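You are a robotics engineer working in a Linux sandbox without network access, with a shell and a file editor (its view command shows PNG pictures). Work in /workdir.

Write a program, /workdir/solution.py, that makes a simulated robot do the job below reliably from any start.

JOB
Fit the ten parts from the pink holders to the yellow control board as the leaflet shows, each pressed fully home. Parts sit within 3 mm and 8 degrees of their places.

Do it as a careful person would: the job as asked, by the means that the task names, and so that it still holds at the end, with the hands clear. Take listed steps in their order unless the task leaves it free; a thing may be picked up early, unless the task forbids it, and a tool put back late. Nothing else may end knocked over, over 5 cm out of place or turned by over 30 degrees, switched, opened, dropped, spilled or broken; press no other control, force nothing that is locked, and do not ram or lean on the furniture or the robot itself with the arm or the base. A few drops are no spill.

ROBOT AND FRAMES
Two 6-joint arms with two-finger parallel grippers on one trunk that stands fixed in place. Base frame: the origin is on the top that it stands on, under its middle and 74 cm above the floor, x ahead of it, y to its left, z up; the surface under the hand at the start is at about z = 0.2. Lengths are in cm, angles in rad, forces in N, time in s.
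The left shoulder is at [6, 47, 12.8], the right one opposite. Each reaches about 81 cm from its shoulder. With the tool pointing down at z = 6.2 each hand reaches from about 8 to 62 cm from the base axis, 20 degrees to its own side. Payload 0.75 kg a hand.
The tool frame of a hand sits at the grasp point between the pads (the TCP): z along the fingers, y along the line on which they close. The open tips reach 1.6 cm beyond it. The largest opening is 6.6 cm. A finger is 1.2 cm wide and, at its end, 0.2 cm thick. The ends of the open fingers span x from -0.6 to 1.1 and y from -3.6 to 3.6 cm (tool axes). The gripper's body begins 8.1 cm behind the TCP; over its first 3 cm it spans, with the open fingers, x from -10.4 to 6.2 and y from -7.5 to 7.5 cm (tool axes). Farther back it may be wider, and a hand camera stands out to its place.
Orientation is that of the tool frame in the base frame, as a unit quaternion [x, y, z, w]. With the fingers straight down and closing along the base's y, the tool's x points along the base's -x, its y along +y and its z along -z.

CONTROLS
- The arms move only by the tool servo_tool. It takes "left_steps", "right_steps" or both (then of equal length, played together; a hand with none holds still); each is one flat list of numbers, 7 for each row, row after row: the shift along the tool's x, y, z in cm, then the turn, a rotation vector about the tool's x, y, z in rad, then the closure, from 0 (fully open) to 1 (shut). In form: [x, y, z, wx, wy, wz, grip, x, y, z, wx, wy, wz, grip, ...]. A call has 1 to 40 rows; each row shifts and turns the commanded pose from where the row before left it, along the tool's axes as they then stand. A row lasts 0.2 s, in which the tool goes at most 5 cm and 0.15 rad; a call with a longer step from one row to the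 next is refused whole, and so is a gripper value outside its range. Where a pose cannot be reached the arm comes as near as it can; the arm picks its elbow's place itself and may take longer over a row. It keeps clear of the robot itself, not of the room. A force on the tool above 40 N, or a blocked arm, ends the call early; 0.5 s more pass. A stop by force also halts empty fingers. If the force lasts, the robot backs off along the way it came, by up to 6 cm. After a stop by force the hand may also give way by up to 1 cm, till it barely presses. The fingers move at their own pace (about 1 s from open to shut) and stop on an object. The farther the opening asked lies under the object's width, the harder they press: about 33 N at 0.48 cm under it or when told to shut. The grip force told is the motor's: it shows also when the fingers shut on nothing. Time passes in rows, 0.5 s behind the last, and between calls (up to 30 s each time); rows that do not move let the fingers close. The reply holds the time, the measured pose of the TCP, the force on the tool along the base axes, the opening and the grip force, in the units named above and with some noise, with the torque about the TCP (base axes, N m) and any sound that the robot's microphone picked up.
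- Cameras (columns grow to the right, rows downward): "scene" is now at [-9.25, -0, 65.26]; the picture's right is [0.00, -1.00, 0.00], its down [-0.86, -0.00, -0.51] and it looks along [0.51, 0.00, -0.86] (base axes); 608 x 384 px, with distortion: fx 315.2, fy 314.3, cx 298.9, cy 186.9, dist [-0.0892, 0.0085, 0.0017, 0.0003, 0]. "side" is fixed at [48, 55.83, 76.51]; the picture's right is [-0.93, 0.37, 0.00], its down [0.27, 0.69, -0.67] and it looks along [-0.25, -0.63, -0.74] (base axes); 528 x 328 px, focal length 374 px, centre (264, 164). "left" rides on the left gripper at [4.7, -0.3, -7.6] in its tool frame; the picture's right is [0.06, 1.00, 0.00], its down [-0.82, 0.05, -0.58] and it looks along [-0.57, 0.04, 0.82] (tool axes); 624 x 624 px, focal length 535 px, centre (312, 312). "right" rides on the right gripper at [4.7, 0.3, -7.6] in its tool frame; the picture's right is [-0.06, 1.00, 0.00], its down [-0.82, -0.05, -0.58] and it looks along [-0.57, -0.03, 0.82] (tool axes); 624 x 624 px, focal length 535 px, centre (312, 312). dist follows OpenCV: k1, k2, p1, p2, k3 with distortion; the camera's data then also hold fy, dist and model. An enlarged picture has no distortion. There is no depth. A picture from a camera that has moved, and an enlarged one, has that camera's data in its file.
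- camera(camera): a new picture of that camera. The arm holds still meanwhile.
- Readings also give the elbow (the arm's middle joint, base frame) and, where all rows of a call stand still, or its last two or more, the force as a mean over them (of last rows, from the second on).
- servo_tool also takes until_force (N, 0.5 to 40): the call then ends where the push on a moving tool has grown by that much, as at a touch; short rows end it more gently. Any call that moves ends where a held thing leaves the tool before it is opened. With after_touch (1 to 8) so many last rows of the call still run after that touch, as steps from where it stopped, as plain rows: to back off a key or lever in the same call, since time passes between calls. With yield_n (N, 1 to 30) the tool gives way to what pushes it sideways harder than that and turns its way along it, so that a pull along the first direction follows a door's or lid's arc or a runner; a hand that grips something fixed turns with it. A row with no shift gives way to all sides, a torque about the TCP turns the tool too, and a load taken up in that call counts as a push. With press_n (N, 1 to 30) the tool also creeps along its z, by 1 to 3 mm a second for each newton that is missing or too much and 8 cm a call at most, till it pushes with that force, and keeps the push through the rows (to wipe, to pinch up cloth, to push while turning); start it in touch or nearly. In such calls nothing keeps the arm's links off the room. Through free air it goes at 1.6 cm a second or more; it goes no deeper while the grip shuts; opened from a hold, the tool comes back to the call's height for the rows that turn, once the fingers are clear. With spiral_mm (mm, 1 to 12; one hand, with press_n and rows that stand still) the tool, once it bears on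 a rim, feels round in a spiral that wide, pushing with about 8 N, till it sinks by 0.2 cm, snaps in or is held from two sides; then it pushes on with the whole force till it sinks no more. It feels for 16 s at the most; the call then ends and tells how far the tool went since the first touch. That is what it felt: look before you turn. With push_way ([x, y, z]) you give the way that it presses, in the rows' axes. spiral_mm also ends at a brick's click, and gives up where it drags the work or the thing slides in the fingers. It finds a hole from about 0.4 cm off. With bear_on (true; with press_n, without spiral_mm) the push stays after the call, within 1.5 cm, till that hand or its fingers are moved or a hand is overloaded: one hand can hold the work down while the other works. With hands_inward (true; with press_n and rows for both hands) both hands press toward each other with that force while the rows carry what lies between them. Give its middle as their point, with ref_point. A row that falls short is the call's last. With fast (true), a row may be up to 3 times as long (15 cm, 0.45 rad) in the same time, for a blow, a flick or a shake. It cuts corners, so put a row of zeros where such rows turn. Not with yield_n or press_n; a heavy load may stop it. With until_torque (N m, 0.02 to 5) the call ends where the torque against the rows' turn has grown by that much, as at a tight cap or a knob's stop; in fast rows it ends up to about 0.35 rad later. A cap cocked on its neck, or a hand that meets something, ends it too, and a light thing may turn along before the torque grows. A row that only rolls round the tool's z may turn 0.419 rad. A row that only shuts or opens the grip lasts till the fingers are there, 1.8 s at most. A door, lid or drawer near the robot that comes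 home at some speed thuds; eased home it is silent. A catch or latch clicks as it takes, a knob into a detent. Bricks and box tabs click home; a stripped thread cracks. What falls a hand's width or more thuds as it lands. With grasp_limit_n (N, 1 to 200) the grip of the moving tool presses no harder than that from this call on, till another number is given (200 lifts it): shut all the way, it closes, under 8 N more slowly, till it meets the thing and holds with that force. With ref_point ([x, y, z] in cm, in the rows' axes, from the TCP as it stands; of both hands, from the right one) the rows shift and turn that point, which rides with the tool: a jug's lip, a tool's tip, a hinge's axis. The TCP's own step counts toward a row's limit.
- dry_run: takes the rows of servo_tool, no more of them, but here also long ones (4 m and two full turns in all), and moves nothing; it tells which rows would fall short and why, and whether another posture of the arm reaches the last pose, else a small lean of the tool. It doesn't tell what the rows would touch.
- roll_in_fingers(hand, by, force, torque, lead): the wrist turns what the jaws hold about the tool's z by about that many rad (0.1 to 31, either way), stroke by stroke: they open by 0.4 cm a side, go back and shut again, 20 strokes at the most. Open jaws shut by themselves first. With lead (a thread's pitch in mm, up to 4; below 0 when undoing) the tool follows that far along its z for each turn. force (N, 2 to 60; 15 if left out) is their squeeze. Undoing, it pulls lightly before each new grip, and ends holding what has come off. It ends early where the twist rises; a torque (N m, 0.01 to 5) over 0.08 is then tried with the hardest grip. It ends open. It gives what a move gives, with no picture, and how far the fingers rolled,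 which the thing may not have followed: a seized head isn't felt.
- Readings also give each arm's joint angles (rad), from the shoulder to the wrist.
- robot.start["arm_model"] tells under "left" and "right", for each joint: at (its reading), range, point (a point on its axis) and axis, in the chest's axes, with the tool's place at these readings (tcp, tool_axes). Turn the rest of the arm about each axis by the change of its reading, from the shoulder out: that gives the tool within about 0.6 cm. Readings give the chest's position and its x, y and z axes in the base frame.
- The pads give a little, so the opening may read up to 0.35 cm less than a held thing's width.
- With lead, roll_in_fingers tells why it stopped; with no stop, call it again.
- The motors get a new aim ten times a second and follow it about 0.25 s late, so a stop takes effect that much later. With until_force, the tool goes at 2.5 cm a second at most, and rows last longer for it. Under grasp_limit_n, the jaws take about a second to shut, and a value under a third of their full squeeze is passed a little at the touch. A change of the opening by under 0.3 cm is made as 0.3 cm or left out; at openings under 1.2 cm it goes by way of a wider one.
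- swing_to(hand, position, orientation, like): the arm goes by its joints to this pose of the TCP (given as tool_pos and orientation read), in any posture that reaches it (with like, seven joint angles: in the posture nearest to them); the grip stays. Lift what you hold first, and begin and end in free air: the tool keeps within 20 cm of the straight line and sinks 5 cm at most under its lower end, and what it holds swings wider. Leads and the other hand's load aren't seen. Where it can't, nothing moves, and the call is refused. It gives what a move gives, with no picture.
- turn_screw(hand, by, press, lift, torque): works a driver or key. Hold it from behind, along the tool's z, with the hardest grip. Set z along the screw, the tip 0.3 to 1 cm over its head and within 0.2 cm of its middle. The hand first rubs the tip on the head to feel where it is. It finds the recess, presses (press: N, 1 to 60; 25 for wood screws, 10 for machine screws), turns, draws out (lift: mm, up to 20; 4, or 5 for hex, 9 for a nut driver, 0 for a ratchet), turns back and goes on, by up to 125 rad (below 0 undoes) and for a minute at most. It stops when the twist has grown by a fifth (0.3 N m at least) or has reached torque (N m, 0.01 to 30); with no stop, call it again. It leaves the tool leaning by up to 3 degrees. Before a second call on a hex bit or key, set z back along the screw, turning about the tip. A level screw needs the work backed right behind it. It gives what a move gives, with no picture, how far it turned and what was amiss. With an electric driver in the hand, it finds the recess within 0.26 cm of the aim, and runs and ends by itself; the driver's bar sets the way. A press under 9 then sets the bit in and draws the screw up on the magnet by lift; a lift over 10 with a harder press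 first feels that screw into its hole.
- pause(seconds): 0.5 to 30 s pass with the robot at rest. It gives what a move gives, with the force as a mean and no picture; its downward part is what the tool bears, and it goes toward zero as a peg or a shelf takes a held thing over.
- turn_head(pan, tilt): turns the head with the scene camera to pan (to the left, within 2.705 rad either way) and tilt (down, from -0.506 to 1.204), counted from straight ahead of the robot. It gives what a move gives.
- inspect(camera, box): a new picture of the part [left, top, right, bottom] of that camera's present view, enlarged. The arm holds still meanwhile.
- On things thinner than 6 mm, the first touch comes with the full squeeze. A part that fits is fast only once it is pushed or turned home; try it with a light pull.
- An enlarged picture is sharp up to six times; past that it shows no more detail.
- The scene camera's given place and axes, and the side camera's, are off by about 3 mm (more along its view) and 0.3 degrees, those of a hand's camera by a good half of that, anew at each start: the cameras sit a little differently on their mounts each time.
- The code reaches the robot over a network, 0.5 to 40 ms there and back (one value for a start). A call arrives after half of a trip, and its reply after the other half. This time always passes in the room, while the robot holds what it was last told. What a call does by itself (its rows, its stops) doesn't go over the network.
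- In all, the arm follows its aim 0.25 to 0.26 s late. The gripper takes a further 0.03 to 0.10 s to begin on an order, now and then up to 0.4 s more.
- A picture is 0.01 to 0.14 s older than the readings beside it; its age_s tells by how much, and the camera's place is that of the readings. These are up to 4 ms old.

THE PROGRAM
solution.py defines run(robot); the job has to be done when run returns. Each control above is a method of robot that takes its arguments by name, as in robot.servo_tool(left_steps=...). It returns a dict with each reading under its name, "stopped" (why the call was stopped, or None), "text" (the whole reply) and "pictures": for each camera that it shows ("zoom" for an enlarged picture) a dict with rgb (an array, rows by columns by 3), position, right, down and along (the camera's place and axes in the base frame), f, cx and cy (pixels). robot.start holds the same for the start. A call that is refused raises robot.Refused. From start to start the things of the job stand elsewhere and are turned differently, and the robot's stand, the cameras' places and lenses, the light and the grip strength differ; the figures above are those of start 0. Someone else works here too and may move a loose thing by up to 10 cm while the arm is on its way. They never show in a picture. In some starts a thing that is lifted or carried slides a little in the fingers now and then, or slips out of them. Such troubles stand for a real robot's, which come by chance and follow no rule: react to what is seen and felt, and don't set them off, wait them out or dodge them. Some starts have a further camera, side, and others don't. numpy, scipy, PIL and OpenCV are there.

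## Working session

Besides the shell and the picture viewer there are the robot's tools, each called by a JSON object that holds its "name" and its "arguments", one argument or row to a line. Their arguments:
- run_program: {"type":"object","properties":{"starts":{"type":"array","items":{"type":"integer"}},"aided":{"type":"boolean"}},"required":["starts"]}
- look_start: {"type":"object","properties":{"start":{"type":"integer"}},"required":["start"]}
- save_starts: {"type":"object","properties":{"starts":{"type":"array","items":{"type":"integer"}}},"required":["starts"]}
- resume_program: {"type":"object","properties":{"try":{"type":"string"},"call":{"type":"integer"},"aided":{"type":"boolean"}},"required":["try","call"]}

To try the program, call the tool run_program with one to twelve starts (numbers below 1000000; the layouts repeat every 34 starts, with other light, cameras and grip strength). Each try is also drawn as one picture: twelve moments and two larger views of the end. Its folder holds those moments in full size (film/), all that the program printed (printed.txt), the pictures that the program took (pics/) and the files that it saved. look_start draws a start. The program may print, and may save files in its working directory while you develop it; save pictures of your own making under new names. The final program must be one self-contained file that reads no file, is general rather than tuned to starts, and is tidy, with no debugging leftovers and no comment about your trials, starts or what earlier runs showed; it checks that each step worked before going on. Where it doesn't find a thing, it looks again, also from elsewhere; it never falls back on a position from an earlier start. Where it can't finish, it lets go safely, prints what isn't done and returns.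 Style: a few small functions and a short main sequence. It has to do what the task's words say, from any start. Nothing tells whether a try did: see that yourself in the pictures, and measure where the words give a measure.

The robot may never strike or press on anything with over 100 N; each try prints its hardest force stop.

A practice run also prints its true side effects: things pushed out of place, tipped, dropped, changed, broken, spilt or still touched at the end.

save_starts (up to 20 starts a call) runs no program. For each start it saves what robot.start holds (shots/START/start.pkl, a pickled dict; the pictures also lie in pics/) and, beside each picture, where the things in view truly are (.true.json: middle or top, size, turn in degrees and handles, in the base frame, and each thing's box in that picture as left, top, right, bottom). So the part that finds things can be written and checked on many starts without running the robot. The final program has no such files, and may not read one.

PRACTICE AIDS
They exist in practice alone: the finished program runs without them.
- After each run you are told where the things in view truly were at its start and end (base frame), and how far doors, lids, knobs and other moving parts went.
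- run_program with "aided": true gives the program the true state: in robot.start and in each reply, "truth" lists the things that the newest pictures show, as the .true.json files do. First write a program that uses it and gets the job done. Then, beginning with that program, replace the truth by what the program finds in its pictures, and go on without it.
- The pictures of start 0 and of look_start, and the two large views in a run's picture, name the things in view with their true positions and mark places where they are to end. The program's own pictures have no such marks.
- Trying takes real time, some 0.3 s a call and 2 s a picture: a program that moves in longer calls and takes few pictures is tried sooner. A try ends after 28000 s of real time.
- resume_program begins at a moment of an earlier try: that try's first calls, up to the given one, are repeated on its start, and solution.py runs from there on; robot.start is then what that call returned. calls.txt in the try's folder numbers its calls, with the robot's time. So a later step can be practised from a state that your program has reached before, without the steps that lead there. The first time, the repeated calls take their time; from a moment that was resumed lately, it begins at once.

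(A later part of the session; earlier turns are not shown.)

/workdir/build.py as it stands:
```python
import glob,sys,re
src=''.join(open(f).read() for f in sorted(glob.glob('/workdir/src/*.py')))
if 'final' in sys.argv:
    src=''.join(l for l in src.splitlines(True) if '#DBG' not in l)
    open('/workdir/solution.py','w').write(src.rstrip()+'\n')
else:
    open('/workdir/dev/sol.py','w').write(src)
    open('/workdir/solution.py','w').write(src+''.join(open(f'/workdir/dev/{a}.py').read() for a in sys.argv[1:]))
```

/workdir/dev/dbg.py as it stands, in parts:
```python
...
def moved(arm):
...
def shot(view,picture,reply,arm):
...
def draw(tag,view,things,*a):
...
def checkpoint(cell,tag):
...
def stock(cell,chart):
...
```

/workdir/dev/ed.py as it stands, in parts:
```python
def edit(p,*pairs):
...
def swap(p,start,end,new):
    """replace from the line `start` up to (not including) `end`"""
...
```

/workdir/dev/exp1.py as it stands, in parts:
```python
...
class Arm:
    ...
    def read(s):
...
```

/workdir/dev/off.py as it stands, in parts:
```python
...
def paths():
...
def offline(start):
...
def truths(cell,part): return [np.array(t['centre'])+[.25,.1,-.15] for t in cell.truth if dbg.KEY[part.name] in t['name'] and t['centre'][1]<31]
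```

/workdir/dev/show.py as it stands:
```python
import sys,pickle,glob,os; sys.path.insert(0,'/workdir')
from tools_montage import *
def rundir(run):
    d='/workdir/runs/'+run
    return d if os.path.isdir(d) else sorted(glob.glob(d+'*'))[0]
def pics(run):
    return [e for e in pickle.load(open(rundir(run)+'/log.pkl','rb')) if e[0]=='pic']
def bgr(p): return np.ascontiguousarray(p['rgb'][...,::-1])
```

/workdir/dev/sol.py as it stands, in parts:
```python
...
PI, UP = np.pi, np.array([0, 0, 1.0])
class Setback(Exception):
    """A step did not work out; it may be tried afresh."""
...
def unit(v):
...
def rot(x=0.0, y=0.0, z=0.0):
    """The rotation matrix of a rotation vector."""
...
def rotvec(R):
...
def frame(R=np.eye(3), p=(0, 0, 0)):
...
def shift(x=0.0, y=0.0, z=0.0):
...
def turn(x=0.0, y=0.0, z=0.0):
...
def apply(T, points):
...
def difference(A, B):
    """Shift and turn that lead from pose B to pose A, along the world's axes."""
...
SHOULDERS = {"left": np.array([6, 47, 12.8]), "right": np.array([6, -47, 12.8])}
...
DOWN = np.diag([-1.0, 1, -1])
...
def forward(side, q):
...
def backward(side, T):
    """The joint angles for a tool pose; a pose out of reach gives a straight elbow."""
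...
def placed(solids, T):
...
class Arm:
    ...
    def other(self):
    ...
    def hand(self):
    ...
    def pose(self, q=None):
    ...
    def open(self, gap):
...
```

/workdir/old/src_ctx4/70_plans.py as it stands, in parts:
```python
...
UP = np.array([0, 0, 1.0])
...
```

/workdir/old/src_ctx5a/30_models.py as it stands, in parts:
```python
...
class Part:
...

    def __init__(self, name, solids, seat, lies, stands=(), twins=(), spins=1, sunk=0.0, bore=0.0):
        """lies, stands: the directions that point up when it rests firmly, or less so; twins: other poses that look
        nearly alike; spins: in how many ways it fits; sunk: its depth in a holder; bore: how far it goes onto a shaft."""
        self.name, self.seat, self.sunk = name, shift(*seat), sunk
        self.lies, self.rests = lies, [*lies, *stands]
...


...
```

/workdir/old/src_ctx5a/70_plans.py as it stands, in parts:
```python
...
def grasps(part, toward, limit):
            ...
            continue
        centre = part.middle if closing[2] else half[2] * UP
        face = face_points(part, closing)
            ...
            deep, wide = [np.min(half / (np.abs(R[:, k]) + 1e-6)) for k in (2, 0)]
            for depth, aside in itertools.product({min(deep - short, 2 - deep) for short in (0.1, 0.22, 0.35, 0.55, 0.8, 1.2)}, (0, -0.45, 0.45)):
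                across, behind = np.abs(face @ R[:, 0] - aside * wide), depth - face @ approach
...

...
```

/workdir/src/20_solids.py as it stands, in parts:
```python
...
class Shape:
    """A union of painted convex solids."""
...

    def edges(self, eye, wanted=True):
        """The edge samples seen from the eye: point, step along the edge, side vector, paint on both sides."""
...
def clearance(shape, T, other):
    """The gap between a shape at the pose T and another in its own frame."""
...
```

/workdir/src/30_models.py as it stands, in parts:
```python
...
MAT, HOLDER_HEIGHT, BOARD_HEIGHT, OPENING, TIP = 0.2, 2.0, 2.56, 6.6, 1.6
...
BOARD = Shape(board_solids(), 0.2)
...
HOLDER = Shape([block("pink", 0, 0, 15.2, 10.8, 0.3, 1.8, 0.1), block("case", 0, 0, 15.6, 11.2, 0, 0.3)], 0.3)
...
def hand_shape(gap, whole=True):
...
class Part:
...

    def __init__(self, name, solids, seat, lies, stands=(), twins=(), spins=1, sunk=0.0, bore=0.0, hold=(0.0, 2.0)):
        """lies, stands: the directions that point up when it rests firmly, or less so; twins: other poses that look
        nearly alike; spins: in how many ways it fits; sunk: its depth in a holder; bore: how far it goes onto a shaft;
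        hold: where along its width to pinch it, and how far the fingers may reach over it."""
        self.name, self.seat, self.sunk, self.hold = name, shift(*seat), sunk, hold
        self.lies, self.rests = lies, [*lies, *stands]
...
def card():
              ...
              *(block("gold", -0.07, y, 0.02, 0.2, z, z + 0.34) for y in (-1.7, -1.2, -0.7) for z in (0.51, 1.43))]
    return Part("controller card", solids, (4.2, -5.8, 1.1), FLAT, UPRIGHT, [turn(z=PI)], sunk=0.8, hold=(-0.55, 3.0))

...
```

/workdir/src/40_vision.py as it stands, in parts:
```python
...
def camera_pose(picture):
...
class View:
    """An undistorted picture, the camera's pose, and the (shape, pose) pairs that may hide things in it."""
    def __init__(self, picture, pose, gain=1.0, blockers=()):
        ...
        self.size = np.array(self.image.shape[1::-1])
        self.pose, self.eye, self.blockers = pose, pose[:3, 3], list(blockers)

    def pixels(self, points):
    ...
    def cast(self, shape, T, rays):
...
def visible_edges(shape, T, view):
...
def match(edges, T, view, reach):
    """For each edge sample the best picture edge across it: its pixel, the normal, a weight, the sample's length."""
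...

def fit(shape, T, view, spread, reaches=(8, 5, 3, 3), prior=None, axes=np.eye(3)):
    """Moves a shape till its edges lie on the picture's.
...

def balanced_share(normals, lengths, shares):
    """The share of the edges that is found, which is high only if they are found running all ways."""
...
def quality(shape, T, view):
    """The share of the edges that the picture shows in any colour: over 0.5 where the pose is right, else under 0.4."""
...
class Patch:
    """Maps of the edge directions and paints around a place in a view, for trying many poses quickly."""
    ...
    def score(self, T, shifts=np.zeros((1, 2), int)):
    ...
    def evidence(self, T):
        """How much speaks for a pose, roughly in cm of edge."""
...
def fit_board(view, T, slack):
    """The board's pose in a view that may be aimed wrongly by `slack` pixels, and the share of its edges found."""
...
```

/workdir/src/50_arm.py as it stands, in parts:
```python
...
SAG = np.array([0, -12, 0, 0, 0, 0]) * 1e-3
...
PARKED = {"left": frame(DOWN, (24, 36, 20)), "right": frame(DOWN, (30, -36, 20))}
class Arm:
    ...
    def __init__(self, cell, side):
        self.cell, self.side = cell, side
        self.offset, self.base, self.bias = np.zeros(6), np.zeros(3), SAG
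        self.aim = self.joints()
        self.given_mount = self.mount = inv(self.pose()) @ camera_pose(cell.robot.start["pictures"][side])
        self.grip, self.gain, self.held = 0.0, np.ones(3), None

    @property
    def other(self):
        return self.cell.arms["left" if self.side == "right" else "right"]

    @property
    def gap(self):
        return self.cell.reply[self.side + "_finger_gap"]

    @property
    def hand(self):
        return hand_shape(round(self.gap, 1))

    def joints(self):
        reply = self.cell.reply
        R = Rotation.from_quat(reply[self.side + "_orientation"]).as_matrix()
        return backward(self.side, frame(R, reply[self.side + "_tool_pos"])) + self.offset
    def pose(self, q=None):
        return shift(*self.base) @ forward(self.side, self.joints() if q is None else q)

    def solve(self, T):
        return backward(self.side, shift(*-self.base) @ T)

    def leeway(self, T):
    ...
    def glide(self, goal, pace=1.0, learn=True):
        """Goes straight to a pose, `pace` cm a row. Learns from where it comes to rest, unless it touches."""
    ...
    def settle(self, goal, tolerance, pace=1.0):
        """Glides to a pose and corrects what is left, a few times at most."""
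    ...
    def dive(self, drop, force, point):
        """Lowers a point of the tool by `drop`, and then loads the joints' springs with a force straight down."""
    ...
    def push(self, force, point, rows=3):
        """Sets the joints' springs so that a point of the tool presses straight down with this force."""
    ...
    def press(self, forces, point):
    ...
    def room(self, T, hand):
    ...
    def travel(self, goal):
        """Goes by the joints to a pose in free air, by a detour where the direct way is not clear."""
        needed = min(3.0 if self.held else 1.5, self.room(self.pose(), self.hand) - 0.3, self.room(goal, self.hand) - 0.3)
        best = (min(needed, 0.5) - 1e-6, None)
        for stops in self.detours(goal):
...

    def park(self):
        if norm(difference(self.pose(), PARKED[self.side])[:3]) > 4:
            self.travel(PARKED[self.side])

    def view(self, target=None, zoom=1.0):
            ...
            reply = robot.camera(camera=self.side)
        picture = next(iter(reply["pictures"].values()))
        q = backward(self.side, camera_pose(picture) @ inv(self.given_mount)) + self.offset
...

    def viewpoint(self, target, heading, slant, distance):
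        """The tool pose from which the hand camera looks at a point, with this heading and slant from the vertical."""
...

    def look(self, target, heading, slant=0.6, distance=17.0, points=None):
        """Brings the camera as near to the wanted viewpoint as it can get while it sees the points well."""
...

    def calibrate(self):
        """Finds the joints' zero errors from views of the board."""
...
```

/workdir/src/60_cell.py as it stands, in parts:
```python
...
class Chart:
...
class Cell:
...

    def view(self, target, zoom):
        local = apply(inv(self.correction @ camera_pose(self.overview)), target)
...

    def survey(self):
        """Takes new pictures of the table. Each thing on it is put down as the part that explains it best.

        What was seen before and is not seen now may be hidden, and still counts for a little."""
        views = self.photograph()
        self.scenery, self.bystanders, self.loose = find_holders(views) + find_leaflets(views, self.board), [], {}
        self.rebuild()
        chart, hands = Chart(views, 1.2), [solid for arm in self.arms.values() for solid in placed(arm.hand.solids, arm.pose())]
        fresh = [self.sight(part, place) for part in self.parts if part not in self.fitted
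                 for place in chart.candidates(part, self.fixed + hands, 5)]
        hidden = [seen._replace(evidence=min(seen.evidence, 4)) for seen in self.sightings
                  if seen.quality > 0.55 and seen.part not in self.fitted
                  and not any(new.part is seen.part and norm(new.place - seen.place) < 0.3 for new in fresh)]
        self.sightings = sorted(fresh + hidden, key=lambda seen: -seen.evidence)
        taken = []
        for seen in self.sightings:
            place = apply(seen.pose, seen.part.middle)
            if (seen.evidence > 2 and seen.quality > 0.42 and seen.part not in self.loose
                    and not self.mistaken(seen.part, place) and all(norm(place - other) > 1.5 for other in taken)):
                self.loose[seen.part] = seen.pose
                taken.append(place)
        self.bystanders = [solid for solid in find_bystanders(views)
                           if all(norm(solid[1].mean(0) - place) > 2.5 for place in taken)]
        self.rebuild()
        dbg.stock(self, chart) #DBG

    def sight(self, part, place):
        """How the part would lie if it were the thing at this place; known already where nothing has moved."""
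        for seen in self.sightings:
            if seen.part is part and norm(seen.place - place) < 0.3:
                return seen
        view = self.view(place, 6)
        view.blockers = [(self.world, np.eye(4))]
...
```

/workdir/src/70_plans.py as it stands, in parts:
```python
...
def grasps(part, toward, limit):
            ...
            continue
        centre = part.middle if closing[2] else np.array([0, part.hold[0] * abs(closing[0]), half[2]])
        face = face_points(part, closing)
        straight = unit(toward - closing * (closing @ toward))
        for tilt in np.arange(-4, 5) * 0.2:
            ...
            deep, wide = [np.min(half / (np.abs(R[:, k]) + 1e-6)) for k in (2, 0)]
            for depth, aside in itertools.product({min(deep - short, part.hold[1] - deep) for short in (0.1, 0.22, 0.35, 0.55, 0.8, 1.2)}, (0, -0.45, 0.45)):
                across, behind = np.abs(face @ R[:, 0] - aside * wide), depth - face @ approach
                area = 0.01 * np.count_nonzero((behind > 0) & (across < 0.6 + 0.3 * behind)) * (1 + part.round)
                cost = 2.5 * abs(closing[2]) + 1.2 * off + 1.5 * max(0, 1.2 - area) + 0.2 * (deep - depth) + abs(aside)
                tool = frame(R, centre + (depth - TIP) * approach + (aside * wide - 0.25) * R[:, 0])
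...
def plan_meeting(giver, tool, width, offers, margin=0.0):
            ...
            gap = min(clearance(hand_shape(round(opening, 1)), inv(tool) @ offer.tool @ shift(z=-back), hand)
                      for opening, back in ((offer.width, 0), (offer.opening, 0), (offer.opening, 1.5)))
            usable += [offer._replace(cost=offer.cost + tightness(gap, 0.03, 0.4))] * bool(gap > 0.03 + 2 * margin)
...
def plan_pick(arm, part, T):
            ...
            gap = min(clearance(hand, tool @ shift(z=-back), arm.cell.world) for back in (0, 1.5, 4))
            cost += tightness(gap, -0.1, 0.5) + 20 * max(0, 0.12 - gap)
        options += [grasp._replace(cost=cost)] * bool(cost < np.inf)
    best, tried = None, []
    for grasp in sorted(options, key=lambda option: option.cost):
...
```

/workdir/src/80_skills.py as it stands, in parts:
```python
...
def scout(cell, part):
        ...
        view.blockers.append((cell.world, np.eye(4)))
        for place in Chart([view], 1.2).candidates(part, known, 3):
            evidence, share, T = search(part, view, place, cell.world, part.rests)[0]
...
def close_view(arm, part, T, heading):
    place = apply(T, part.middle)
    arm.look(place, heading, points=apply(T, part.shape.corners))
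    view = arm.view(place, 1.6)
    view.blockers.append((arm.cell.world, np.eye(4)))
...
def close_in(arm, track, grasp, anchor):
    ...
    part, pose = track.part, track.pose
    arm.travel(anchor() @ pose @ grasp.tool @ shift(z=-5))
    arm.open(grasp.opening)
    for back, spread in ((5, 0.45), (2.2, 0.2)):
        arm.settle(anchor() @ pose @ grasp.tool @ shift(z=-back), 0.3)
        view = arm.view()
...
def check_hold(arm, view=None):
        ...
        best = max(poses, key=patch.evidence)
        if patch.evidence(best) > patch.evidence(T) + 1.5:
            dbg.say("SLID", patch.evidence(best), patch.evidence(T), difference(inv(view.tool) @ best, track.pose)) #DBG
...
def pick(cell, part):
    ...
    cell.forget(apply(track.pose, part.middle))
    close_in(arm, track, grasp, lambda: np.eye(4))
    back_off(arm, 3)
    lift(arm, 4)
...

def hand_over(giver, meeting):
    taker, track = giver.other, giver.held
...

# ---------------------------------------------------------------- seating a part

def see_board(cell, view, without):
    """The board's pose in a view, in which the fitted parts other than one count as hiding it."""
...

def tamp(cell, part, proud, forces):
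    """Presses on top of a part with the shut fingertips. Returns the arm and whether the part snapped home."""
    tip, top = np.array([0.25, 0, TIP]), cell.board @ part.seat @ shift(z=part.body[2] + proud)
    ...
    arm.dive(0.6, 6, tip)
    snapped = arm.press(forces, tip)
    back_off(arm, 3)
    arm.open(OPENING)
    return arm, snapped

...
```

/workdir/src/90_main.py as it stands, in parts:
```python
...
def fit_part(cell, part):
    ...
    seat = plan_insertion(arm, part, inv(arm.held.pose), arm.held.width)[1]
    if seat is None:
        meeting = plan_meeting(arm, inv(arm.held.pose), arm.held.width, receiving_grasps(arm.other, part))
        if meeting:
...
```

```bash
cd /workdir && python3 - <<'E'
import sys; sys.path.insert(0,'dev'); from ed import *
swap('60_cell.py','    def survey(self):','    def sight(self','''    def survey(self):
        """Takes new pictures of the table, and seeks more widely for the parts that it is not sure of at first."""
        views = self.photograph()
        self.scenery, self.bystanders, self.loose = find_holders(views) + find_leaflets(views, self.board), [], {}
        chart, hands = Chart(views, 1.2), [solid for arm in self.arms.values() for solid in placed(arm.hand.solids, arm.pose())]
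        fresh = []
        for count, least in ((3, 0.62), (8, 0.42)):
            self.rebuild()
            foreground = chart.foreground(self.world.solids + hands)
            fresh += [self.sight(part, place, fresh) for part in self.parts if part not in self.fitted and part not in self.loose
                      for place in chart.candidates(part, foreground, count)]
            self.loose = self.explain(fresh, least)
        hidden = [seen._replace(evidence=min(seen.evidence, 4)) for seen in self.sightings
                  if seen.quality > 0.55 and seen.part not in self.fitted and not any(new is seen for new in fresh)]
        self.sightings = sorted(fresh + hidden, key=lambda seen: -seen.evidence)
        self.loose = self.explain(self.sightings, 0.42)
        self.bystanders = [solid for solid in find_bystanders(views) if all(
            norm(solid[1].mean(0) - apply(T, part.middle)) > 2.5 for part, T in self.loose.items())]
        self.rebuild()
        dbg.stock(self, chart) #DBG

    def explain(self, sightings, least):
        """Puts each thing down as the part that explains it best; returns those parts' poses."""
        poses = {}
        for seen in sorted(sightings, key=lambda seen: -seen.evidence):
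            place = apply(seen.pose, seen.part.middle)
            if (seen.evidence > 2 and seen.quality > least and seen.part not in poses and not self.mistaken(seen.part, place)
                    and all(norm(place - apply(T, other.middle)) > 1.5 for other, T in poses.items())):
                poses[seen.part] = seen.pose
        return poses

''')
edit('60_cell.py',('''    def sight(self, part, place):''','''    def sight(self, part, place, fresh):'''),('''        for seen in self.sightings:
            if seen.part is part and norm(seen.place - place) < 0.3:''','''        for seen in fresh + self.sightings:
            if seen.part is part and norm(seen.place - place) < 0.3:'''))
edit('80_skills.py',('''        for place in Chart([view], 1.2).candidates(part, known, 3):''','''        chart = Chart([view], 1.2)
        for place in chart.candidates(part, chart.foreground(known), 3):'''))
E
cat > dev/t_survey.py <<'E'
from off import *
dbg.say=lambda *a:None; dbg.stock=lambda *a:None
for s in ([int(a) for a in sys.argv[1:]] or paths()):
    cell=offline(s); t0=time.process_time(); cell.survey(); out=[]
    pickle.dump({p.name:T for p,T in cell.loose.items()},open(f'/workdir/tmp/loose{s}.pkl','wb'))
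    for part in cell.parts:
        ts=truths(cell,part); mine=[x for x in cell.sightings if x.part is part]
        err=lambda T:min([norm(apply(T,part.middle)-t) for t in ts]+[99])
        right=[x for x in mine if err(x.pose)<1]; wrong=[x for x in mine if err(x.pose)>1.5]
        ok=part in cell.loose and err(cell.loose[part])<1
        if not ok or right[0].quality<.62 or (wrong and wrong[0].evidence>right[0].evidence-3): out.append(f"{'' if ok else 'BAD ' if part in cell.loose else 'NONE '}{part.name[:9]} "+' vs '.join(f"{x[0].evidence:.1f}/{x[0].quality:.2f}" if x else '-' for x in (right,wrong)))
    print(s,f'{time.process_time()-t0:.0f}s',len(cell.sightings),'; '.join(out),flush=True)
E
python3 build.py; cd dev; (python3 t_survey.py 34 35 36 37 38 39 > /tmp/o1 &  python3 t_survey.py 40 41 42 43 44 45 > /tmp/o2; wait); cat /tmp/o1 /tmp/o2
```

```text
34 30s 46 
35 21s 28 
36 22s 28 red fuse 14.4/0.74 vs 15.6/0.86
37 23s 30 
38 26s 30 
39 25s 30 
40 31s 38 
41 26s 36 
42 23s 30 
43 31s 36 
44 25s 30 
45 31s 44 
```

```bash
cd /workdir
python3 dev/ins.py 029 | cut -c1-190 | grep -v "^==" | awk '{$1=$1};1' | sed 's/controller //; s/| tilt/|/' | head -80
```

```text
229 green fuse 0.69 | right 3.04 2.90 4.30 > 0.96 0.87 | -0.13/1 0.36/4 | 1/4 0/2 | ['0.12 0.71:36F', '-0.02 0.75:28T']
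337 red fuse 0.70 | right 5.74 3.39 4.80 > 1.55 2.90 | -0.29/2 0.03/1 -0.06/5 0.18/1 (0.61) | 1/2 1/2 1/2 | ['0.06 0.82:22T']
454 orange fuse 0.73 | left 2.26 2.90 4.30 > 0.88 0.87 | -0.16/5 0.32/5 | 2/4 2/3 | ['-0.07 0.69:36F', '0.00 0.75:28T']
588 relay K1 0.81 | right 6.74 2.60 4.00 > 1.62 2.60 | -0.03/2 0.10/1 (0.59) | 1/1 1/1 | ['0.04 0.86:22T']
669 relay K2 0.86 | left 3.94 2.60 4.00 > 2.33 2.60 | 0.08/1 0.25/2 | 1/3 1/3 | ['-0.02 0.87:36T']
734 card 0.77 | right 1.18 0.58 2.00 | 0.35/1 -0.01/0 0.04/3 (0.05) 0.01/0 0.09/1 (0.09) 0.04/1 -0.02/2 -0.02/3 0.14/1 (0.15) 0.03/5 | 1/11 0/12 0/12 | [] the controller ca
927 card 0.62 | left 3.45 5.00 6.40 > 1.42 0.58 | -0.15/0 0.02/4 0.07/2 (0.07) 0.21/1 (0.33) | 1/4 1/4 1/4 | ['-0.22 0.52:36F', '-0.03 0.65:35F']
1060 green plug 0.84 | right 2.75 3.00 4.40 > 0.86 1.40 | -0.15/2 0.05/1 (0.14) 0.09/5 (0.32) | 0/1 1/1 2/1 | ['0.03 0.84:32T']
1238 grey plug 0.86 | left 2.97 2.25 3.60 > 1.93 1.40 | -0.24/1 0.16/3 (0.22) | 1/1 2/3 | ['0.23 0.45:36F'] the grey plug is not in its socket
1391 display 0.88 | right 2.55 4.60 6.00 > 1.47 2.20 | 0.10/1 0.04/0 (0.16) 0.17/0 (0.22) | 1/1 1/1 0/1 | ['-0.04 0.88:27T']
1456 knob 0.84 | right 0.08 2.01 3.40 | -0.12/2 0.49/3 | 1/1 0/1 | ['0.03 0.85:22T']
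133 green fuse 0.74 | right 2.30 2.90 4.30 > 0.96 0.87 | -0.02/0 0.02/4 0.02/5 0.32/5 | 1/4 1/4 0/3 | ['-0.05 0.77:36F', '0.04 0.79:35F']
287 red fuse 0.73 | right 2.70 2.90 4.30 > 0.96 0.87 | -0.10/0 0.09/5 (0.11) 0.17/0 (0.75) | 1/4 0/3 0/2 | ['0.02 0.75:36F', '-0.03 0.75:28T']
411 orange fuse 0.75 | left 2.31 2.90 4.30 > 0.95 0.87 | -0.09/2 -0.04/2 0.32/3 | 1/2 0/2 0/2 | ['-0.09 0.72:32T']
512 relay K1 0.84 | left 6.64 2.60 4.00 > 4.89 2.60 | -0.08/0 0.39/4 | 1/2 1/2 | ['0.10 0.91:27T']
600 relay K2 0.82 | left 4.59 2.60 4.00 > 2.78 2.60 | 0.06/1 0.22/2 (0.48) | 1/3 1/3 | ['-0.06 0.88:36F', '-0.05 0.78:28T']
688 card 0.74 | right 1.11 0.58 2.00 | 0.27/1 0.01/0 -0.01/5 0.03/2 0.10/1 (0.11) 0.02/1 -0.05/4 -0.01/4 -0.08/3 0.10/4 (0.12) | 1/4 1/5 1/6 | [] the controller card does n
914 card 0.68 | left 3.46 5.00 6.40 > 1.42 0.58 | 0.22/2 0.47/5 | 0/6 0/6 | ['-0.11 0.45:36F'] the controller card is not in its socket
1032 card 0.73 | right 5.23 5.00 6.40 > 3.22 0.58 | -0.15/1 -0.10/5 -0.21/3 -0.11/5 -0.14/2 -0.15/2 0.70/5 | 2/3 1/6 1/7 | ['-0.06 0.22:36F'] the controller card is not in i
1358 green plug 0.86 | left 3.35 3.00 4.40 > 2.42 1.40 | -0.17/1 0.17/1 (0.35) | 1/1 1/1 | ['0.13 0.47:32T']
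1436 grey plug 0.81 | left 3.47 2.25 3.60 > 1.76 1.40 | -0.24/1 0.23/3 (0.49) | 2/3 1/2 | ['0.18 0.88:22T']
1518 display 0.88 | right 2.41 4.60 6.00 > 1.36 2.20 | 0.10/3 0.14/2 (0.15) 0.16/0 (0.27) | 0/1 0/1 1/1 | ['-0.07 0.87:36T']
1599 knob 0.79 | right 0.06 2.01 3.40 | -0.12/0 0.55/3 | 0/1 0/2 | ['0.03 0.78:22T']
132 green fuse 0.61 | left 4.22 2.90 4.30 > 1.78 0.87 | -0.05/0 -0.07/4 -0.21/5 -0.23/4 -0.24/2 -0.26/0 -0.26/1 -0.22/1 -0.26/3 -0.29/4 | 1/2 0/4 0/6 | [] the green fuse does not go in
368 green fuse 0.84 | left 4.29 2.90 4.30 > 1.80 0.87 | -0.20/1 0.16/4 (0.17) 0.33/1 | 1/5 2/3 1/4 | ['1.23 0.82:36F', '0.01 0.80:35T']
491 red fuse 0.73 | right 2.34 2.90 4.30 > 0.99 0.87 | 0.02/1 0.23/4 (0.67) | 0/2 0/3 | ['0.01 0.79:22T']
582 orange fuse 0.80 | left 2.30 2.90 4.30 > 0.96 0.87 | -0.06/1 0.01/5 0.05/1 (0.05) 0.25/2 | 1/3 1/3 1/3 | ['-0.17 0.69:32T']
698 relay K1 0.88 | left 6.66 2.60 4.00 > 4.77 2.60 | -0.08/1 0.22/1 (0.58) | 0/2 0/2 | ['-0.05 0.78:36F', '0.04 0.84:28T']
801 relay K2 0.80 | right 3.95 2.60 4.00 > 2.99 2.60 | -0.01/1 0.08/2 (0.65) | 0/0 0/0 | ['0.01 0.88:17T']
862 card 0.78 | right 1.09 0.58 2.00 | -0.24/0 -0.16/0 0.48/1 | 1/6 5/6 1/7 | ['-0.04 0.18:36F'] the controller card is not in its socket
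949 card 0.75 | right 5.13 5.00 6.40 > 3.05 0.58 | -0.05/0 -0.06/3 -0.10/3 0.05/3 (0.51) | 1/1 0/3 0/4 | ['0.90 0.26:36T'] the controller card is not in its socket
1058 card 0.84 | right 0.61 5.00 6.40 | -0.06/0 0.11/3 (0.39) | 1/1 0/1 | ['0.00 0.74:22T']
1139 green plug 0.88 | left 4.10 3.00 4.40 > 2.67 1.40 | -0.28/1 0.07/2 (0.07) 0.20/0 (0.26) | 1/2 2/2 0/1 | ['0.36 0.89:32T', '0.18 0.38:35F'] the green plug is not in its socket
1417 display 0.89 | right 0.48 2.20 3.60 | 0.19/1 0.19/2 (0.32) | 0/2 0/2 | ['-0.06 0.89:32T']
153 green fuse 0.80 | left 5.16 2.90 4.30 > 2.96 0.87 | -0.11/0 -0.19/4 -0.25/3 -0.28/1 -0.25/1 -0.19/0 -0.26/1 -0.15/0 -0.23/3 0.26/3 | 0/4 0/8 0/9 | ['0.04 0.40:36F'] the green fuse
355 green fuse 0.71 | right 4.22 2.90 4.30 > 0.83 0.87 | -0.19/0 0.02/2 0.02/3 -0.02/2 -0.01/2 -0.01/3 0.03/1 0.39/1 | 1/4 0/4 0/4 | ['0.22 0.72:36F', '-0.04 0.81:28T']
533 red fuse 0.71 | right 2.38 2.90 4.30 > 0.97 0.87 | -0.27/0 -0.03/2 -0.05/1 0.02/3 -0.00/0 -0.04/4 0.02/1 0.15/1 (0.71) | 0/5 0/5 0/6 | ['0.21 0.71:36F', '-0.05 0.79:28T']
707 orange fuse 0.79 | right 3.85 2.90 4.30 > 1.65 0.87 | -0.44/2 0.50/5 | 1/0 3/2 | ['0.44 0.71:32T', '-0.03 0.73:35F']
820 relay K1 0.84 | left 6.83 2.60 4.00 > 5.27 2.60 | -0.09/0 0.04/2 0.24/1 (0.61) | 1/3 1/3 1/2 | ['0.13 0.91:27T']
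906 relay K2 0.87 | right 5.45 3.60 5.00 > 1.72 2.60 | -0.02/0 0.15/1 (0.51) | 0/3 0/2 | ['-0.04 0.84:32T']
964 card 0.61 | right 1.08 0.58 2.00 | 0.07/1 -0.30/2 -0.16/0 -0.29/3 -0.28/2 -0.28/4 -0.16/1 -0.30/2 -0.30/5 -0.23/5 | 1/5 0/5 1/5 | [] the controller card does not go in
1182 None | left 3.45 5.00 6.40 > 1.42 0.58 | | | [] the card cannot be brought over its socket
1419 green plug 0.86 | right 3.06 3.00 4.40 > 1.06 1.40 | -0.17/0 0.25/1 (0.37) | 1/2 1/1 | ['0.15 0.87:27T']
1494 grey plug 0.85 | left 5.15 2.25 3.00 > 2.27 1.40 | -0.66/1 0.14/5 (0.26) | 3/15 1/5 | ['0.06 0.82:32T']
1587 display 0.91 | right 2.42 4.60 6.00 > 1.36 2.20 | 0.10/0 0.10/2 (0.20) | 0/1 0/1 | ['-0.08 0.90:27T']
1734 knob 0.80 | left 4.59 2.01 3.40 > 2.80 2.01 | -0.14/0 0.48/2 | 0/2 0/1 | ['0.02 0.82:27T']
125 green fuse 0.68 | right 4.52 2.90 3.60 > 0.83 0.87 | -0.04/1 0.04/1 (0.03) 0.45/1 | 1/3 1/3 1/3 | ['0.02 0.76:36F', '0.02 0.81:20T']
232 red fuse 0.70 | right 2.31 2.90 4.30 > 0.96 0.87 | -0.04/0 0.07/0 (0.08) 0.10/2 (0.74) | 1/4 0/3 1/3 | ['-0.04 0.74:27T']
321 orange fuse 0.67 | left 7.01 3.39 4.80 > 2.18 2.90 | -0.08/2 0.07/0 (0.02) 0.23/5 (0.68) | 2/1 2/1 2/2 | ['0.04 0.79:32T']
478 relay K1 0.81 | left 5.94 2.60 4.00 > 3.51 2.60 | -0.10/0 0.12/5 (0.50) | 1/2 1/3 | ['0.04 0.91:32T']
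552 relay K2 0.81 | left 0.77 2.60 4.00 | -0.03/2 0.25/4 (0.58) | 1/1 0/1 | ['0.00 0.86:22T']
629 card 0.66 | right 1.08 0.58 2.00 | -0.18/1 0.17/0 (0.46) | 1/1 1/4 | ['0.10 0.57:32T']
735 green plug 0.87 | right 2.05 3.00 4.40 > 1.21 1.40 | -0.15/0 0.09/0 (0.36) | 0/1 0/0 | ['0.12 0.86:22T']
806 grey plug 0.83 | right 3.75 2.25 3.60 > 1.53 1.40 | -0.32/5 0.14/5 (0.67) | 1/3 1/3 | ['0.27 0.89:17T', '0.03 0.87:35F']
965 display 0.87 | left 2.24 4.60 6.00 > 0.81 2.20 | -0.03/1 0.29/2 | 1/0 0/1 | ['-0.06 0.87:27T']
1080 knob 0.79 | left 3.53 2.01 3.40 > 2.59 2.01 | -0.09/0 0.65/2 | 1/3 2/1 | ['0.02 0.84:22T']
158 green fuse 0.75 | right 7.11 3.39 4.80 > 1.42 2.90 | -0.04/2 0.36/5 | 1/1 1/3 | ['0.05 0.83:27T']
249 red fuse 0.73 | right 4.43 2.90 4.30 > 2.29 0.87 | -0.06/1 0.07/1 (0.66) | 0/2 1/1 | ['0.08 0.74:36F', '0.03 0.79:35T']
346 orange fuse 0.77 | left 2.33 2.90 4.30 > 1.02 0.87 | -0.08/1 0.47/2 | 0/2 0/2 | ['-0.08 0.77:27T']
422 relay K1 0.81 | left 6.07 2.60 4.00 > 3.78 2.60 | -0.04/1 0.27/1 | 0/1 1/1 | ['-0.03 0.92:27T']
496 relay K2 0.81 | left 3.69 2.60 4.00 > 1.60 2.60 | -0.03/0 0.33/3 | 1/1 1/1 | ['-0.02 0.89:32T']
558 card 0.75 | right 1.08 0.58 2.00 | 0.27/0 0.09/1 (0.11) 0.14/1 (0.15) 0.08/2 (0.09) 0.08/5 (0.06) 0.07/1 (0.06) 0.10/0 (0.10) 0.05/2 (0.06) 0.13/0 (0.26) | 0/9 0/9 1/10
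768 card 0.64 | left 3.68 5.00 6.40 > 1.42 0.58 | -0.04/2 0.21/1 (0.43) | 1/5 1/3 | ['-0.02 0.59:22T']
849 green plug 0.84 | right 1.90 3.00 4.40 > 0.86 1.40 | -0.13/0 0.08/1 (0.22) | 1/0 1/1 | ['0.02 0.87:27T']
922 grey plug 0.79 | right 5.92 2.25 3.00 > 2.46 1.40 | -0.18/4 0.04/5 (0.06) 0.08/3 (0.09) 0.07/0 (0.07) 0.01/1 0.09/0 (0.22) | 1/2 1/3 1/2 | ['0.03 0.80:36T']
1058 display 0.92 | right 0.94 2.20 3.60 | 0.14/0 0.09/2 (0.27) | 0/2 0/2 | ['-0.02 0.89:36F', '-0.08 0.87:35F']
1180 knob 0.81 | left 3.44 2.01 3.40 > 2.10 2.01 | -0.15/0 0.56/1 | 0/2 1/1 | ['0.04 0.87:27T']
```

```bash
cd /workdir && python3 - <<'E'
import sys,re; sys.path.insert(0,'dev'); from ed import *
# ---- vision: fit on several views
swap('40_vision.py','def fit(shape','def balanced_share','''def fit(shape, T, views, spread, reaches=(8, 5, 3, 3), prior=None, axes=np.eye(3)):
    """Moves a shape till its edges lie on those in the pictures.

    spread says how far it may stray from the prior pose, along and about the given axes."""
    prior, axes = T if prior is None else prior, np.kron(np.eye(2), axes)
    stiffness = axes * 8 / np.array(spread) ** 2 @ axes.T
    for reach in reaches:
        seen = [(view, visible_edges(shape, T, view)) for view in views]
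        matches = [(view, edges[0], *match(edges, T, view, reach)[:3]) for view, edges in seen if len(edges[0]) >= 10]
        for _ in range(3):
            matrix, vector = stiffness, stiffness @ difference(prior, T)
            for view, samples, targets, normals, weights in matches:
                points = apply(T, samples)
                local = (points - view.eye) @ view.pose[:3, :3]
                error = ((targets - view.pixels(points)) * normals).sum(1)
                pull = np.c_[normals, -(normals * local[:, :2]).sum(1) / local[:, 2]] * view.f / local[:, 2:] @ view.pose[:3, :3].T
                J = np.c_[pull, np.cross(points - T[:3, 3], pull)]
                weighted = J.T * weights / (1 + (error / (reach / 3)) ** 2)
                matrix, vector = matrix + weighted @ J, vector + weighted @ error
            step = np.linalg.solve(matrix, vector)
            T = frame(rot(*step[3:]) @ T[:3, :3], T[:3, 3] + step[:3])
    return T


''')
for f in ('40_vision.py','60_cell.py','80_skills.py'):
    s=open('src/'+f).read()
    s=re.sub(r'(?<![\w ])( ?)|(?<!def )\bfit\((part\.shape|BOARD|HOLDER), (.+?), view, ',lambda m:m.group(0) if m.group(2) is None else f'fit({m.group(2)}, {m.group(3)}, [view], ',s)
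    open('src/'+f,'w').write(s)
# ---- models
edit('30_models.py',(''', bore=0.0, hold=(0.0, 2.0)):''',''', bore=0.0):'''),('''how far it goes onto a shaft;
        hold: where along its width to pinch it, and how far the fingers may reach over it."""''','''how far it goes onto a shaft."""'''),
 ('self.name, self.seat, self.sunk, self.hold = name, shift(*seat), sunk, hold','self.name, self.seat, self.sunk = name, shift(*seat), sunk'),(', hold=(-0.55, 3.0))',')'))
edit('70_plans.py',('np.array([0, part.hold[0] * abs(closing[0]), half[2]])','half[2] * UP'),('part.hold[1] - deep','2 - deep'),
 ('''        face = face_points(part, closing)
''','''        face, unsteady = face_points(part, closing), 2.5 * abs(closing[2]) + 0.12 * (part.body[:2].max() / width - 1)
'''),('cost = 2.5 * abs(closing[2]) + 1.2 * off','cost = unsteady + 1.2 * off'),
 ('''for opening, back in ((offer.width, 0), (offer.opening, 0), (offer.opening, 1.5)))''','''for opening, back in ((offer.width, 0), (offer.opening, 0), (offer.opening, 1.5), (offer.opening, 3.2), (offer.opening, 5)))'''),
 ('''            cost += tightness(gap, -0.1, 0.5) + 20 * max(0, 0.12 - gap)
''','''            cost += tightness(gap, -0.1, 0.5) + 20 * max(0, 0.12 - gap)
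            cost += 1.5 * sum(norm(difference(tool, missed) * [1, 1, 1, 3, 3, 3]) < 1.2 for missed in arm.misses)
'''))
# ---- arm
edit('50_arm.py',
('''        self.offset, self.base, self.bias = np.zeros(6), np.zeros(3), SAG
''','''        self.offset, self.base, self.fix, self.bias = np.zeros(6), np.zeros(3), np.eye(4), SAG
'''),
('''        self.grip, self.gain, self.held = 0.0, np.ones(3), None
''','''        self.grip, self.gain, self.held, self.misses = 0.0, np.ones(3), None, []
'''),
('return shift(*self.base) @ forward(','return self.fix @ shift(*self.base) @ forward('),
('backward(self.side, shift(*-self.base) @ T)','backward(self.side, inv(self.fix @ shift(*self.base)) @ T)'),
('''        needed = min(3.0 if self.held else 1.5, self.room(self.pose(), self.hand) - 0.3, self.room(goal, self.hand) - 0.3)
''','''        needed = min(3.0 if self.held else 1.5, self.room(self.pose(), self.hand) - 0.3, max(0, self.room(goal, self.hand)) - 0.3)
'''),
('''    def park(self):
        if norm(difference(self.pose(), PARKED[self.side])[:3]) > 4:
            self.travel(PARKED[self.side])
''','''    @property
    def parked(self):
        return norm(difference(self.pose(), PARKED[self.side])[:3]) < 4

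    def park(self):
        """Goes out of the way, and there sets the commanded pose outright, as a knock may have shifted it."""
        self.fix = np.eye(4)
        if not self.parked:
            self.travel(PARKED[self.side])
            T = forward(self.side, self.aim)
            self.cell.reply = self.cell.robot.swing_to(
                hand=self.side, position=T[:3, 3].tolist(), orientation=Rotation.from_matrix(T[:3, :3]).as_quat().tolist(),
                like=list(self.cell.reply[self.side + "_joint angles"]))
            dbg.moved(self) #DBG
'''))
swap('50_arm.py','''        picture = next(iter(reply["pictures"]''','    def viewpoint','''        view = self.posed(next(iter(reply["pictures"].values())))
        dbg.shot(view, view.picture, reply, self) #DBG
        return view

    def posed(self, picture):
        q = backward(self.side, camera_pose(picture) @ inv(self.given_mount)) + self.offset
        blockers = [(hand_shape(round(self.gap, 1), False), self.pose(q)), (self.other.hand, self.other.pose())]
        view = View(picture, self.pose(q) @ self.mount, self.gain, blockers)
        view.joints, view.tool = q, self.pose(q)
        return view

    def board_view(self, hiding, target=None, zoom=1.0):
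        """A view of the board, by which the arm also corrects its idea of where it is."""
        view, cell = self.view(target, zoom), self.cell
        view.blockers += cell.on_board() + hiding
        board, share = fit_board(view, cell.board, 12)
        dbg.state['share'] = share; old = view #DBG
        if share > 0.15:
            self.fix = cell.board @ inv(board) @ self.fix
        view = self.posed(view.picture)
        dbg.shot(view, view.picture, dict(truth=old.truth), self) #DBG
        view.blockers += cell.on_board() + [(BOARD, cell.board)]
        return view

''')
swap('50_arm.py','    def look(self','    def calibrate','''    def look(self, target, heading, slant=0.6, distance=17.0, drawback=lambda eye: 0.0):
        """Brings the camera as near to the wanted viewpoint as it can get, counting each eye point's drawback too."""
        options = []
        for swing, tilt, back in itertools.product(np.arange(-8, 8) * PI / 8, (0.1, 0.35, 0.6, 0.85, 1.05), (0, 5, 10)):
            T = self.viewpoint(target, (heading or 0.0) + swing, tilt, distance + back)
            if self.leeway(T) > 0.03:
                options.append((abs(swing) * (heading is not None) + 1.5 * abs(tilt - slant) + 0.12 * back
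                                + drawback((T @ self.mount)[:3, 3]), T))
        for _, T in sorted(options, key=lambda option: option[0]):
            if self.room(T, self.hand) > 2:
                return self.travel(T)
        raise Setback(f"the {self.side} hand cannot look there")

''')
edit('40_vision.py',('''        self.pose, self.eye, self.blockers = pose, pose[:3, 3], list(blockers)''','''        self.picture, self.pose, self.eye, self.blockers = picture, pose, pose[:3, 3], list(blockers)'''))
edit('20_solids.py',('''    def edges(self, eye''','''    def hides(self, eye, points):
        return self.cast(eye, unit(points - eye))[0] < norm(points - eye, axis=1) - 0.2

    def edges(self, eye'''))
edit('60_cell.py',('''    def view(self, target, zoom):''','''    def on_board(self):
        return [(part.shape, self.board @ part.seat) for part in self.fitted]

    def view(self, target, zoom):'''))
# ---- skills
edit('80_skills.py',('''    place = apply(T, part.middle)
    arm.look(place, heading, points=apply(T, part.shape.corners))
''','''    place, corners = apply(T, part.middle), apply(T, part.shape.corners)
    arm.look(place, heading, drawback=lambda eye: 8 * arm.cell.world.hides(eye, corners).mean())
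'''),
('''    arm.travel(anchor() @ pose @ grasp.tool @ shift(z=-5))
    arm.open(grasp.opening)
''','''    arm.open(grasp.opening)
    arm.travel(anchor() @ pose @ grasp.tool @ shift(z=-5))
'''),
('''    close_in(arm, track, grasp, lambda: np.eye(4))
''','''    arm.misses.append(track.pose @ grasp.tool)
    close_in(arm, track, grasp, lambda: np.eye(4))
'''),
("patch.evidence(T) + 1.5:","patch.evidence(T) + 2.5:"))
swap('80_skills.py','def hand_over(','# ---------------------------------------------------------------- seating','''def hand_over(giver):
    """Passes the held part to the other hand, if that can take it from above. Returns the arm that has it then."""
    taker, track = giver.other, giver.held
    offers = receiving_grasps(taker, track.part)
    for _ in range(3):
        before, meeting = track.pose, plan_meeting(giver, inv(track.pose), track.width, offers)
        if meeting is None:
            break
        dbg.say("meeting", meeting.cost, meeting.grasp.width, meeting.grasp.tool[:3, 2], meeting.grasp.tool[:3, 3], meeting.pose[:3, 3]) #DBG
        giver.travel(meeting.pose @ inv(track.pose))
        check_hold(giver)
        if norm(difference(track.pose, before) * [1, 1, 1, 3, 3, 3]) < 0.4:
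            close_in(taker, track, meeting.grasp, giver.pose)
            let_go(giver, 1.6, 5)
            check_hold(taker)
            giver.park()
            return taker
    return giver


''')
swap('80_skills.py','def see_board(',None,'''def watch(arm, part):
    """Brings the other hand's camera to where it sees a part in or over its socket from another side than this one."""
    cell, tool = arm.cell, arm.pose()
    seat = cell.board @ part.seat
    points = apply(seat @ shift(z=0.5), part.shape.points[::12])
    hand = Shape(placed(arm.hand.solids, shift(z=-2) @ tool), 5)
    own, outward = unit((tool @ arm.mount - seat)[:3, 3]), np.sign(SHOULDERS[arm.other.side][1])

    def drawback(eye):
        way = unit(eye - seat[:3, 3])
        hidden = (cell.world.hides(eye, points) | hand.hides(eye, points)).mean()
        return 5 * hidden + 2 * (way @ own) ** 2 + 1.5 * abs(way @ tool[:3, 0]) + 20 * max(0, -way[1] * outward)
    arm.other.look(seat[:3, 3] + UP, None, 0.9, 22, drawback)


def two_views(arm, part, T):
    """Both hand cameras' views of a part that has about this pose at its socket."""
    views = [arm.board_view([(part.shape, T)])]
    return views + [arm.other.board_view([(part.shape, T)], T[:3, 3], 1.5)]


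class Approach:
    """Steers the tip of a held part into its socket."""

    def __init__(self, arm, seat):
        self.arm, self.seat, self.track, self.part = arm, seat, arm.held, arm.held.part
        self.mouth, self.trim = apply(seat, self.part.tip + self.part.stroke * UP), np.zeros(3)

    @property
    def tip(self):
        return apply(self.track.pose, self.part.tip)

    def measure(self):
        """Finds with both cameras how the part sits in the fingers. Tells how far its tip is under the socket's mouth."""
        track, shape, spread = self.track, self.part.shape, (0.3, 0.1, 0.3, 0.05, 0.12, 0.03)
        views = two_views(self.arm, self.part, self.arm.pose() @ track.pose)
        tool, best = views[0].tool, (0.0, None)
        for pitch, slide in [(0, 0), *itertools.product((0, -0.15, 0.15, -0.3, 0.3), (0, -0.4, 0.4))]:
            T = fit(shape, tool @ shift(z=1 + slide) @ turn(y=pitch) @ shift(z=-1) @ track.pose, views, spread, (12, 8, 5, 3, 3), axes=tool[:3, :3])
            best = max(best, (np.mean([quality(shape, T, view) for view in views]), T), key=lambda entry: entry[0])
            if best[0] > 0.72:
                break
        for view in views * (best[1] is not None): dbg.draw("two " + self.part.name, view, [(shape, best[1])], quality(shape, best[1], view), dbg.error(view, self.part, best[1])) #DBG
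        if best[0] < 0.4:
            check_hold(self.arm)
            raise Setback(f"lost sight of the {self.part.name}")
        dbg.say("MEASURE", best[0], pitch, dbg.state['share'], difference(inv(tool) @ best[1], track.pose), "off", apply(best[1], self.part.tip) - self.mouth, np.degrees(rotvec(best[1] @ inv(self.seat)))) #DBG
        track.pose = inv(tool) @ best[1]
        return (self.mouth - apply(tool, self.tip))[2]

    def hover(self, aside, height):
        goal = shift(*aside + self.trim) @ self.seat @ shift(z=self.part.stroke + height) @ inv(self.track.pose)
        if self.arm.leeway(goal) < -0.1 or norm(self.trim) > 1.5 or not self.arm.glide(goal, 0.4, learn=False):
            raise Setback(f"the {self.part.name} cannot be brought over its socket")

    def error(self, aside, height):
        view = self.arm.board_view([(self.part.shape, self.arm.pose() @ self.track.pose)])
        error = apply(view.tool, self.tip) - self.mouth - aside - height * UP
        dbg.say("seat", dbg.state['share'], "off", error) #DBG
        return error

    def lower(self, aside):
        """Comes down till the tip hovers close over the aim, then lets it sink. Tells how far under the mouth it got."""
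        self.hover(aside, 1.0)
        self.measure()
        for attempt in range(6):
            self.hover(aside, 1.0)
            self.hover(aside, 0.25)
            error = self.error(aside, 0.25)
            self.trim -= error * (0.8 if norm(error[:2]) > 0.2 else 0.4)
            if norm(error[:2]) < 0.06 + 0.012 * attempt:
                break
        self.arm.dive(error[2] + 0.4, 6, self.tip)
        depth = self.measure()
        dbg.say("DIVE", aside[:2], attempt, error, depth, self.arm.cell.reply[self.arm.side + "_contact_force"]) #DBG
        return depth

    def enter(self):
        """Finds the hole and presses the part into it. Tells whether it snapped home."""
        self.measure()
        self.hover(np.zeros(3), 1.6)
        self.trim -= 0.8 * self.error(np.zeros(3), 1.6)
        for x, y in ((0, 0), (0, 0), (0, 0), (0.07, 0), (-0.07, 0), (0, 0.07), (0, -0.07), (0, 0)):
            depth = self.lower(np.array([x, y, 0]))
            if 0.04 < depth < 0.25:
                self.arm.push(17, self.tip)
                depth = self.measure()
                dbg.say("DIVE2", depth) #DBG
            if depth > 0.15:
                snapped = self.arm.press((17, 22, 27, 32, 36), self.tip)
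                if snapped or self.measure() > 0.3:
                    return snapped
        raise Setback(f"the {self.part.name} does not go in")


def insert(arm, seat):
    """Puts the held part into its socket, presses it and lets go. Tells whether it snapped home."""
    track = arm.held
    arm.travel(seat @ shift(z=track.part.stroke + 2.8) @ inv(track.pose))
    dbg.checkpoint(arm.cell, 'hover' + str(arm.cell.parts.index(track.part))) #DBG
    check_hold(arm)
    watch(arm, track.part)
    snapped = Approach(arm, seat).enter()
    let_go(arm, 1.0, 4)
    return snapped


def standing(cell, views, part):
    """How far a part stands above its seat; None if the views do not show it in its socket."""
    seat = cell.board @ part.seat
    patches = [Patch(part, view, apply(seat, part.middle), 1.0) for view in views]
    T = max((seat @ shift(z=z) for z in np.arange(-0.1, part.stroke + 0.1, 0.05)),
            key=lambda T: sum(patch.score(T)[0] for patch in patches))
    T = fit(part.shape, T, views, (0.03, 0.03, 0.3, 0.02, 0.02, 0.02), (5, 3, 3))
    for view, patch in zip(views, patches): dbg.draw("STANDING " + part.name, view, [(part.shape, T)], difference(T, seat)[2], quality(part.shape, T, view), difference(T, seat), patch.evidence(T)) #DBG
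    there = any(quality(part.shape, T, patch.view) > 0.48 and patch.evidence(T) > 1 for patch in patches)
    return (T - seat)[2, 3] if there and norm((T - seat)[:2, 3]) < 0.2 else None


def tamp(cell, part, proud, forces):
    """Presses on top of a part with the shut fingertips. Returns the arm and whether the part snapped home."""
    tip, top = np.array([0.25, 0, TIP]), cell.board @ part.seat @ shift(z=part.body[2] + proud)
    options = [(strain(arm, T) + strain(arm, shift(z=4) @ T) + norm(lean) + tightness(clearance(hand_shape(0.0), T, cell.world), 0, 1), arm, T)
               for arm in cell.arms.values() for yaw in (-PI / 2, PI / 2) for lean in itertools.product((0, -0.3, 0.3), repeat=2)
               for T in [top @ turn(*lean) @ turn(z=yaw) @ frame(DOWN) @ shift(*-tip)]]
    _, arm, goal = min(options, key=lambda option: option[0])
    arm.other.park()
    arm.travel(shift(z=3) @ goal)
    arm.open(0)
    arm.board_view([(part.shape, cell.board @ part.seat)])
    for height in (1.2, 0.4):
        arm.settle(shift(z=height) @ goal, 0.1, pace=0.4)
    arm.dive(0.6, 6, tip)
    snapped = arm.press(forces, tip)
    back_off(arm, 4)
    arm.open(OPENING)
    return arm, snapped


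def secure(arm, part, snapped):
    """Sees to it that a part in its socket is fully home. Tells whether it is in its socket at all."""
    cell = arm.cell
    for forces, allowed in (((20, 28, 35), 0.12 if snapped else -1), ((25, 48), 0.18), ((25, 60), 0.22), ((), 0.28)):
        if arm.other.parked:
            watch(arm, part)
        proud = standing(cell, two_views(arm, part, cell.board @ part.seat), part)
        if proud is None:
            return False
        if proud < allowed:
            cell.fitted.append(part)
            cell.rebuild()
            lift(arm, 4)
            return True
        if forces:
            arm = tamp(cell, part, proud, forces)[0]
    raise Setback(f"the {part.name} does not go fully home")


def found_in_socket(cell, part):
    """Whether the part is in its socket already, as after a slip; it is then pressed home."""
    place = (cell.board @ part.seat)[:3, 3]
    view = cell.view(place, 6)
    view.blockers = cell.on_board() + [(BOARD, cell.board)]
    if standing(cell, [view], part) is None:
        return False
    arm = cell.nearest_arm(place)
    arm.open(OPENING)
    arm.look(place, 0.0, distance=15)
    return secure(arm, part, False)


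''')
edit('80_skills.py',('''Returns the arm and whether the part snapped home."""''','''Returns the arm that did."""'''),('''    snapped = arm.press(forces, tip)
    back_off(arm, 4)
    arm.open(OPENING)
    return arm, snapped''','''    arm.press(forces, tip)
    back_off(arm, 4)
    arm.open(OPENING)
    return arm'''),('tamp(cell, part, proud, forces)[0]','tamp(cell, part, proud, forces)'))
swap('90_main.py','''        meeting = plan_meeting(''','''    if seat is None:
        raise''','''        arm = hand_over(arm)
        seat = plan_insertion(arm, part, inv(arm.held.pose), arm.held.width)[1]
''')
E
grep -n "fit(" src/*.py | cut -c1-150; python3 build.py; python3 -c "import sys; sys.path.insert(0,'dev'); import sol"; cat dev/e_ins.py | head -30
```

```text
src/40_vision.py:89:def fit(shape, T, views, spread, reaches=(8, 5, 3, 3), prior=None, axes=np.eye(3)):
src/40_vision.py:233:            T = fit(part.shape, T, [view], (0.6, 0.6, 0.25, 0.3, 0.3, 0.4), (12, 8, 5, 3, 3) if ups is ASKEW else (8, 5, 3, 3))
src/40_vision.py:242:    return fit(part.shape, patch.slide(T, view.pose[:3, 2])[1], [view], spread, prior=T, axes=axes), patch
src/40_vision.py:258:    T = fit(BOARD, T, [view], spread, (20, 14, 9, 5, 3, 3) if slack > 12 else (12, 7, 4, 3))
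src/50_arm.py:239:        def misfit(values):
src/50_arm.py:244:        residue = misfit(least_squares(misfit, np.zeros(15), loss="soft_l1", f_scale=2, x_scale="jac").x)
src/60_cell.py:67:        T = fit(HOLDER, T, [view], (1, 1, 0.02, 0.003, 0.003, 0.1), (12, 8, 5, 3))
src/80_skills.py:15:            poses = [fit(part.shape, T @ twin, [view], spread, (4, 3), axes=anchor[:3, :3]) for twin in part.twins]
src/80_skills.py:145:        poses = [fit(part.shape, pose, [view], spread, axes=view.tool[:3, :3]) for _, pose in sorted(slid, key=lambda s: -s[0])[:
src/80_skills.py:264:            T = fit(shape, tool @ shift(z=1 + slide) @ turn(y=pitch) @ shift(z=-1) @ track.pose, views, spread, (12, 8, 5, 3, 3),
src/80_skills.py:339:    T = fit(part.shape, T, views, (0.03, 0.03, 0.3, 0.02, 0.02, 0.02), (5, 3, 3))
def run(robot):
    cell = start_up(robot)
    arm = [a for a in cell.arms.values() if a.held][0]; part = arm.held.part
    arm.held.pose = squared(part, arm.held.pose)
    insert(arm, plan_insertion(arm, part, inv(arm.held.pose), arm.held.width)[1])
```

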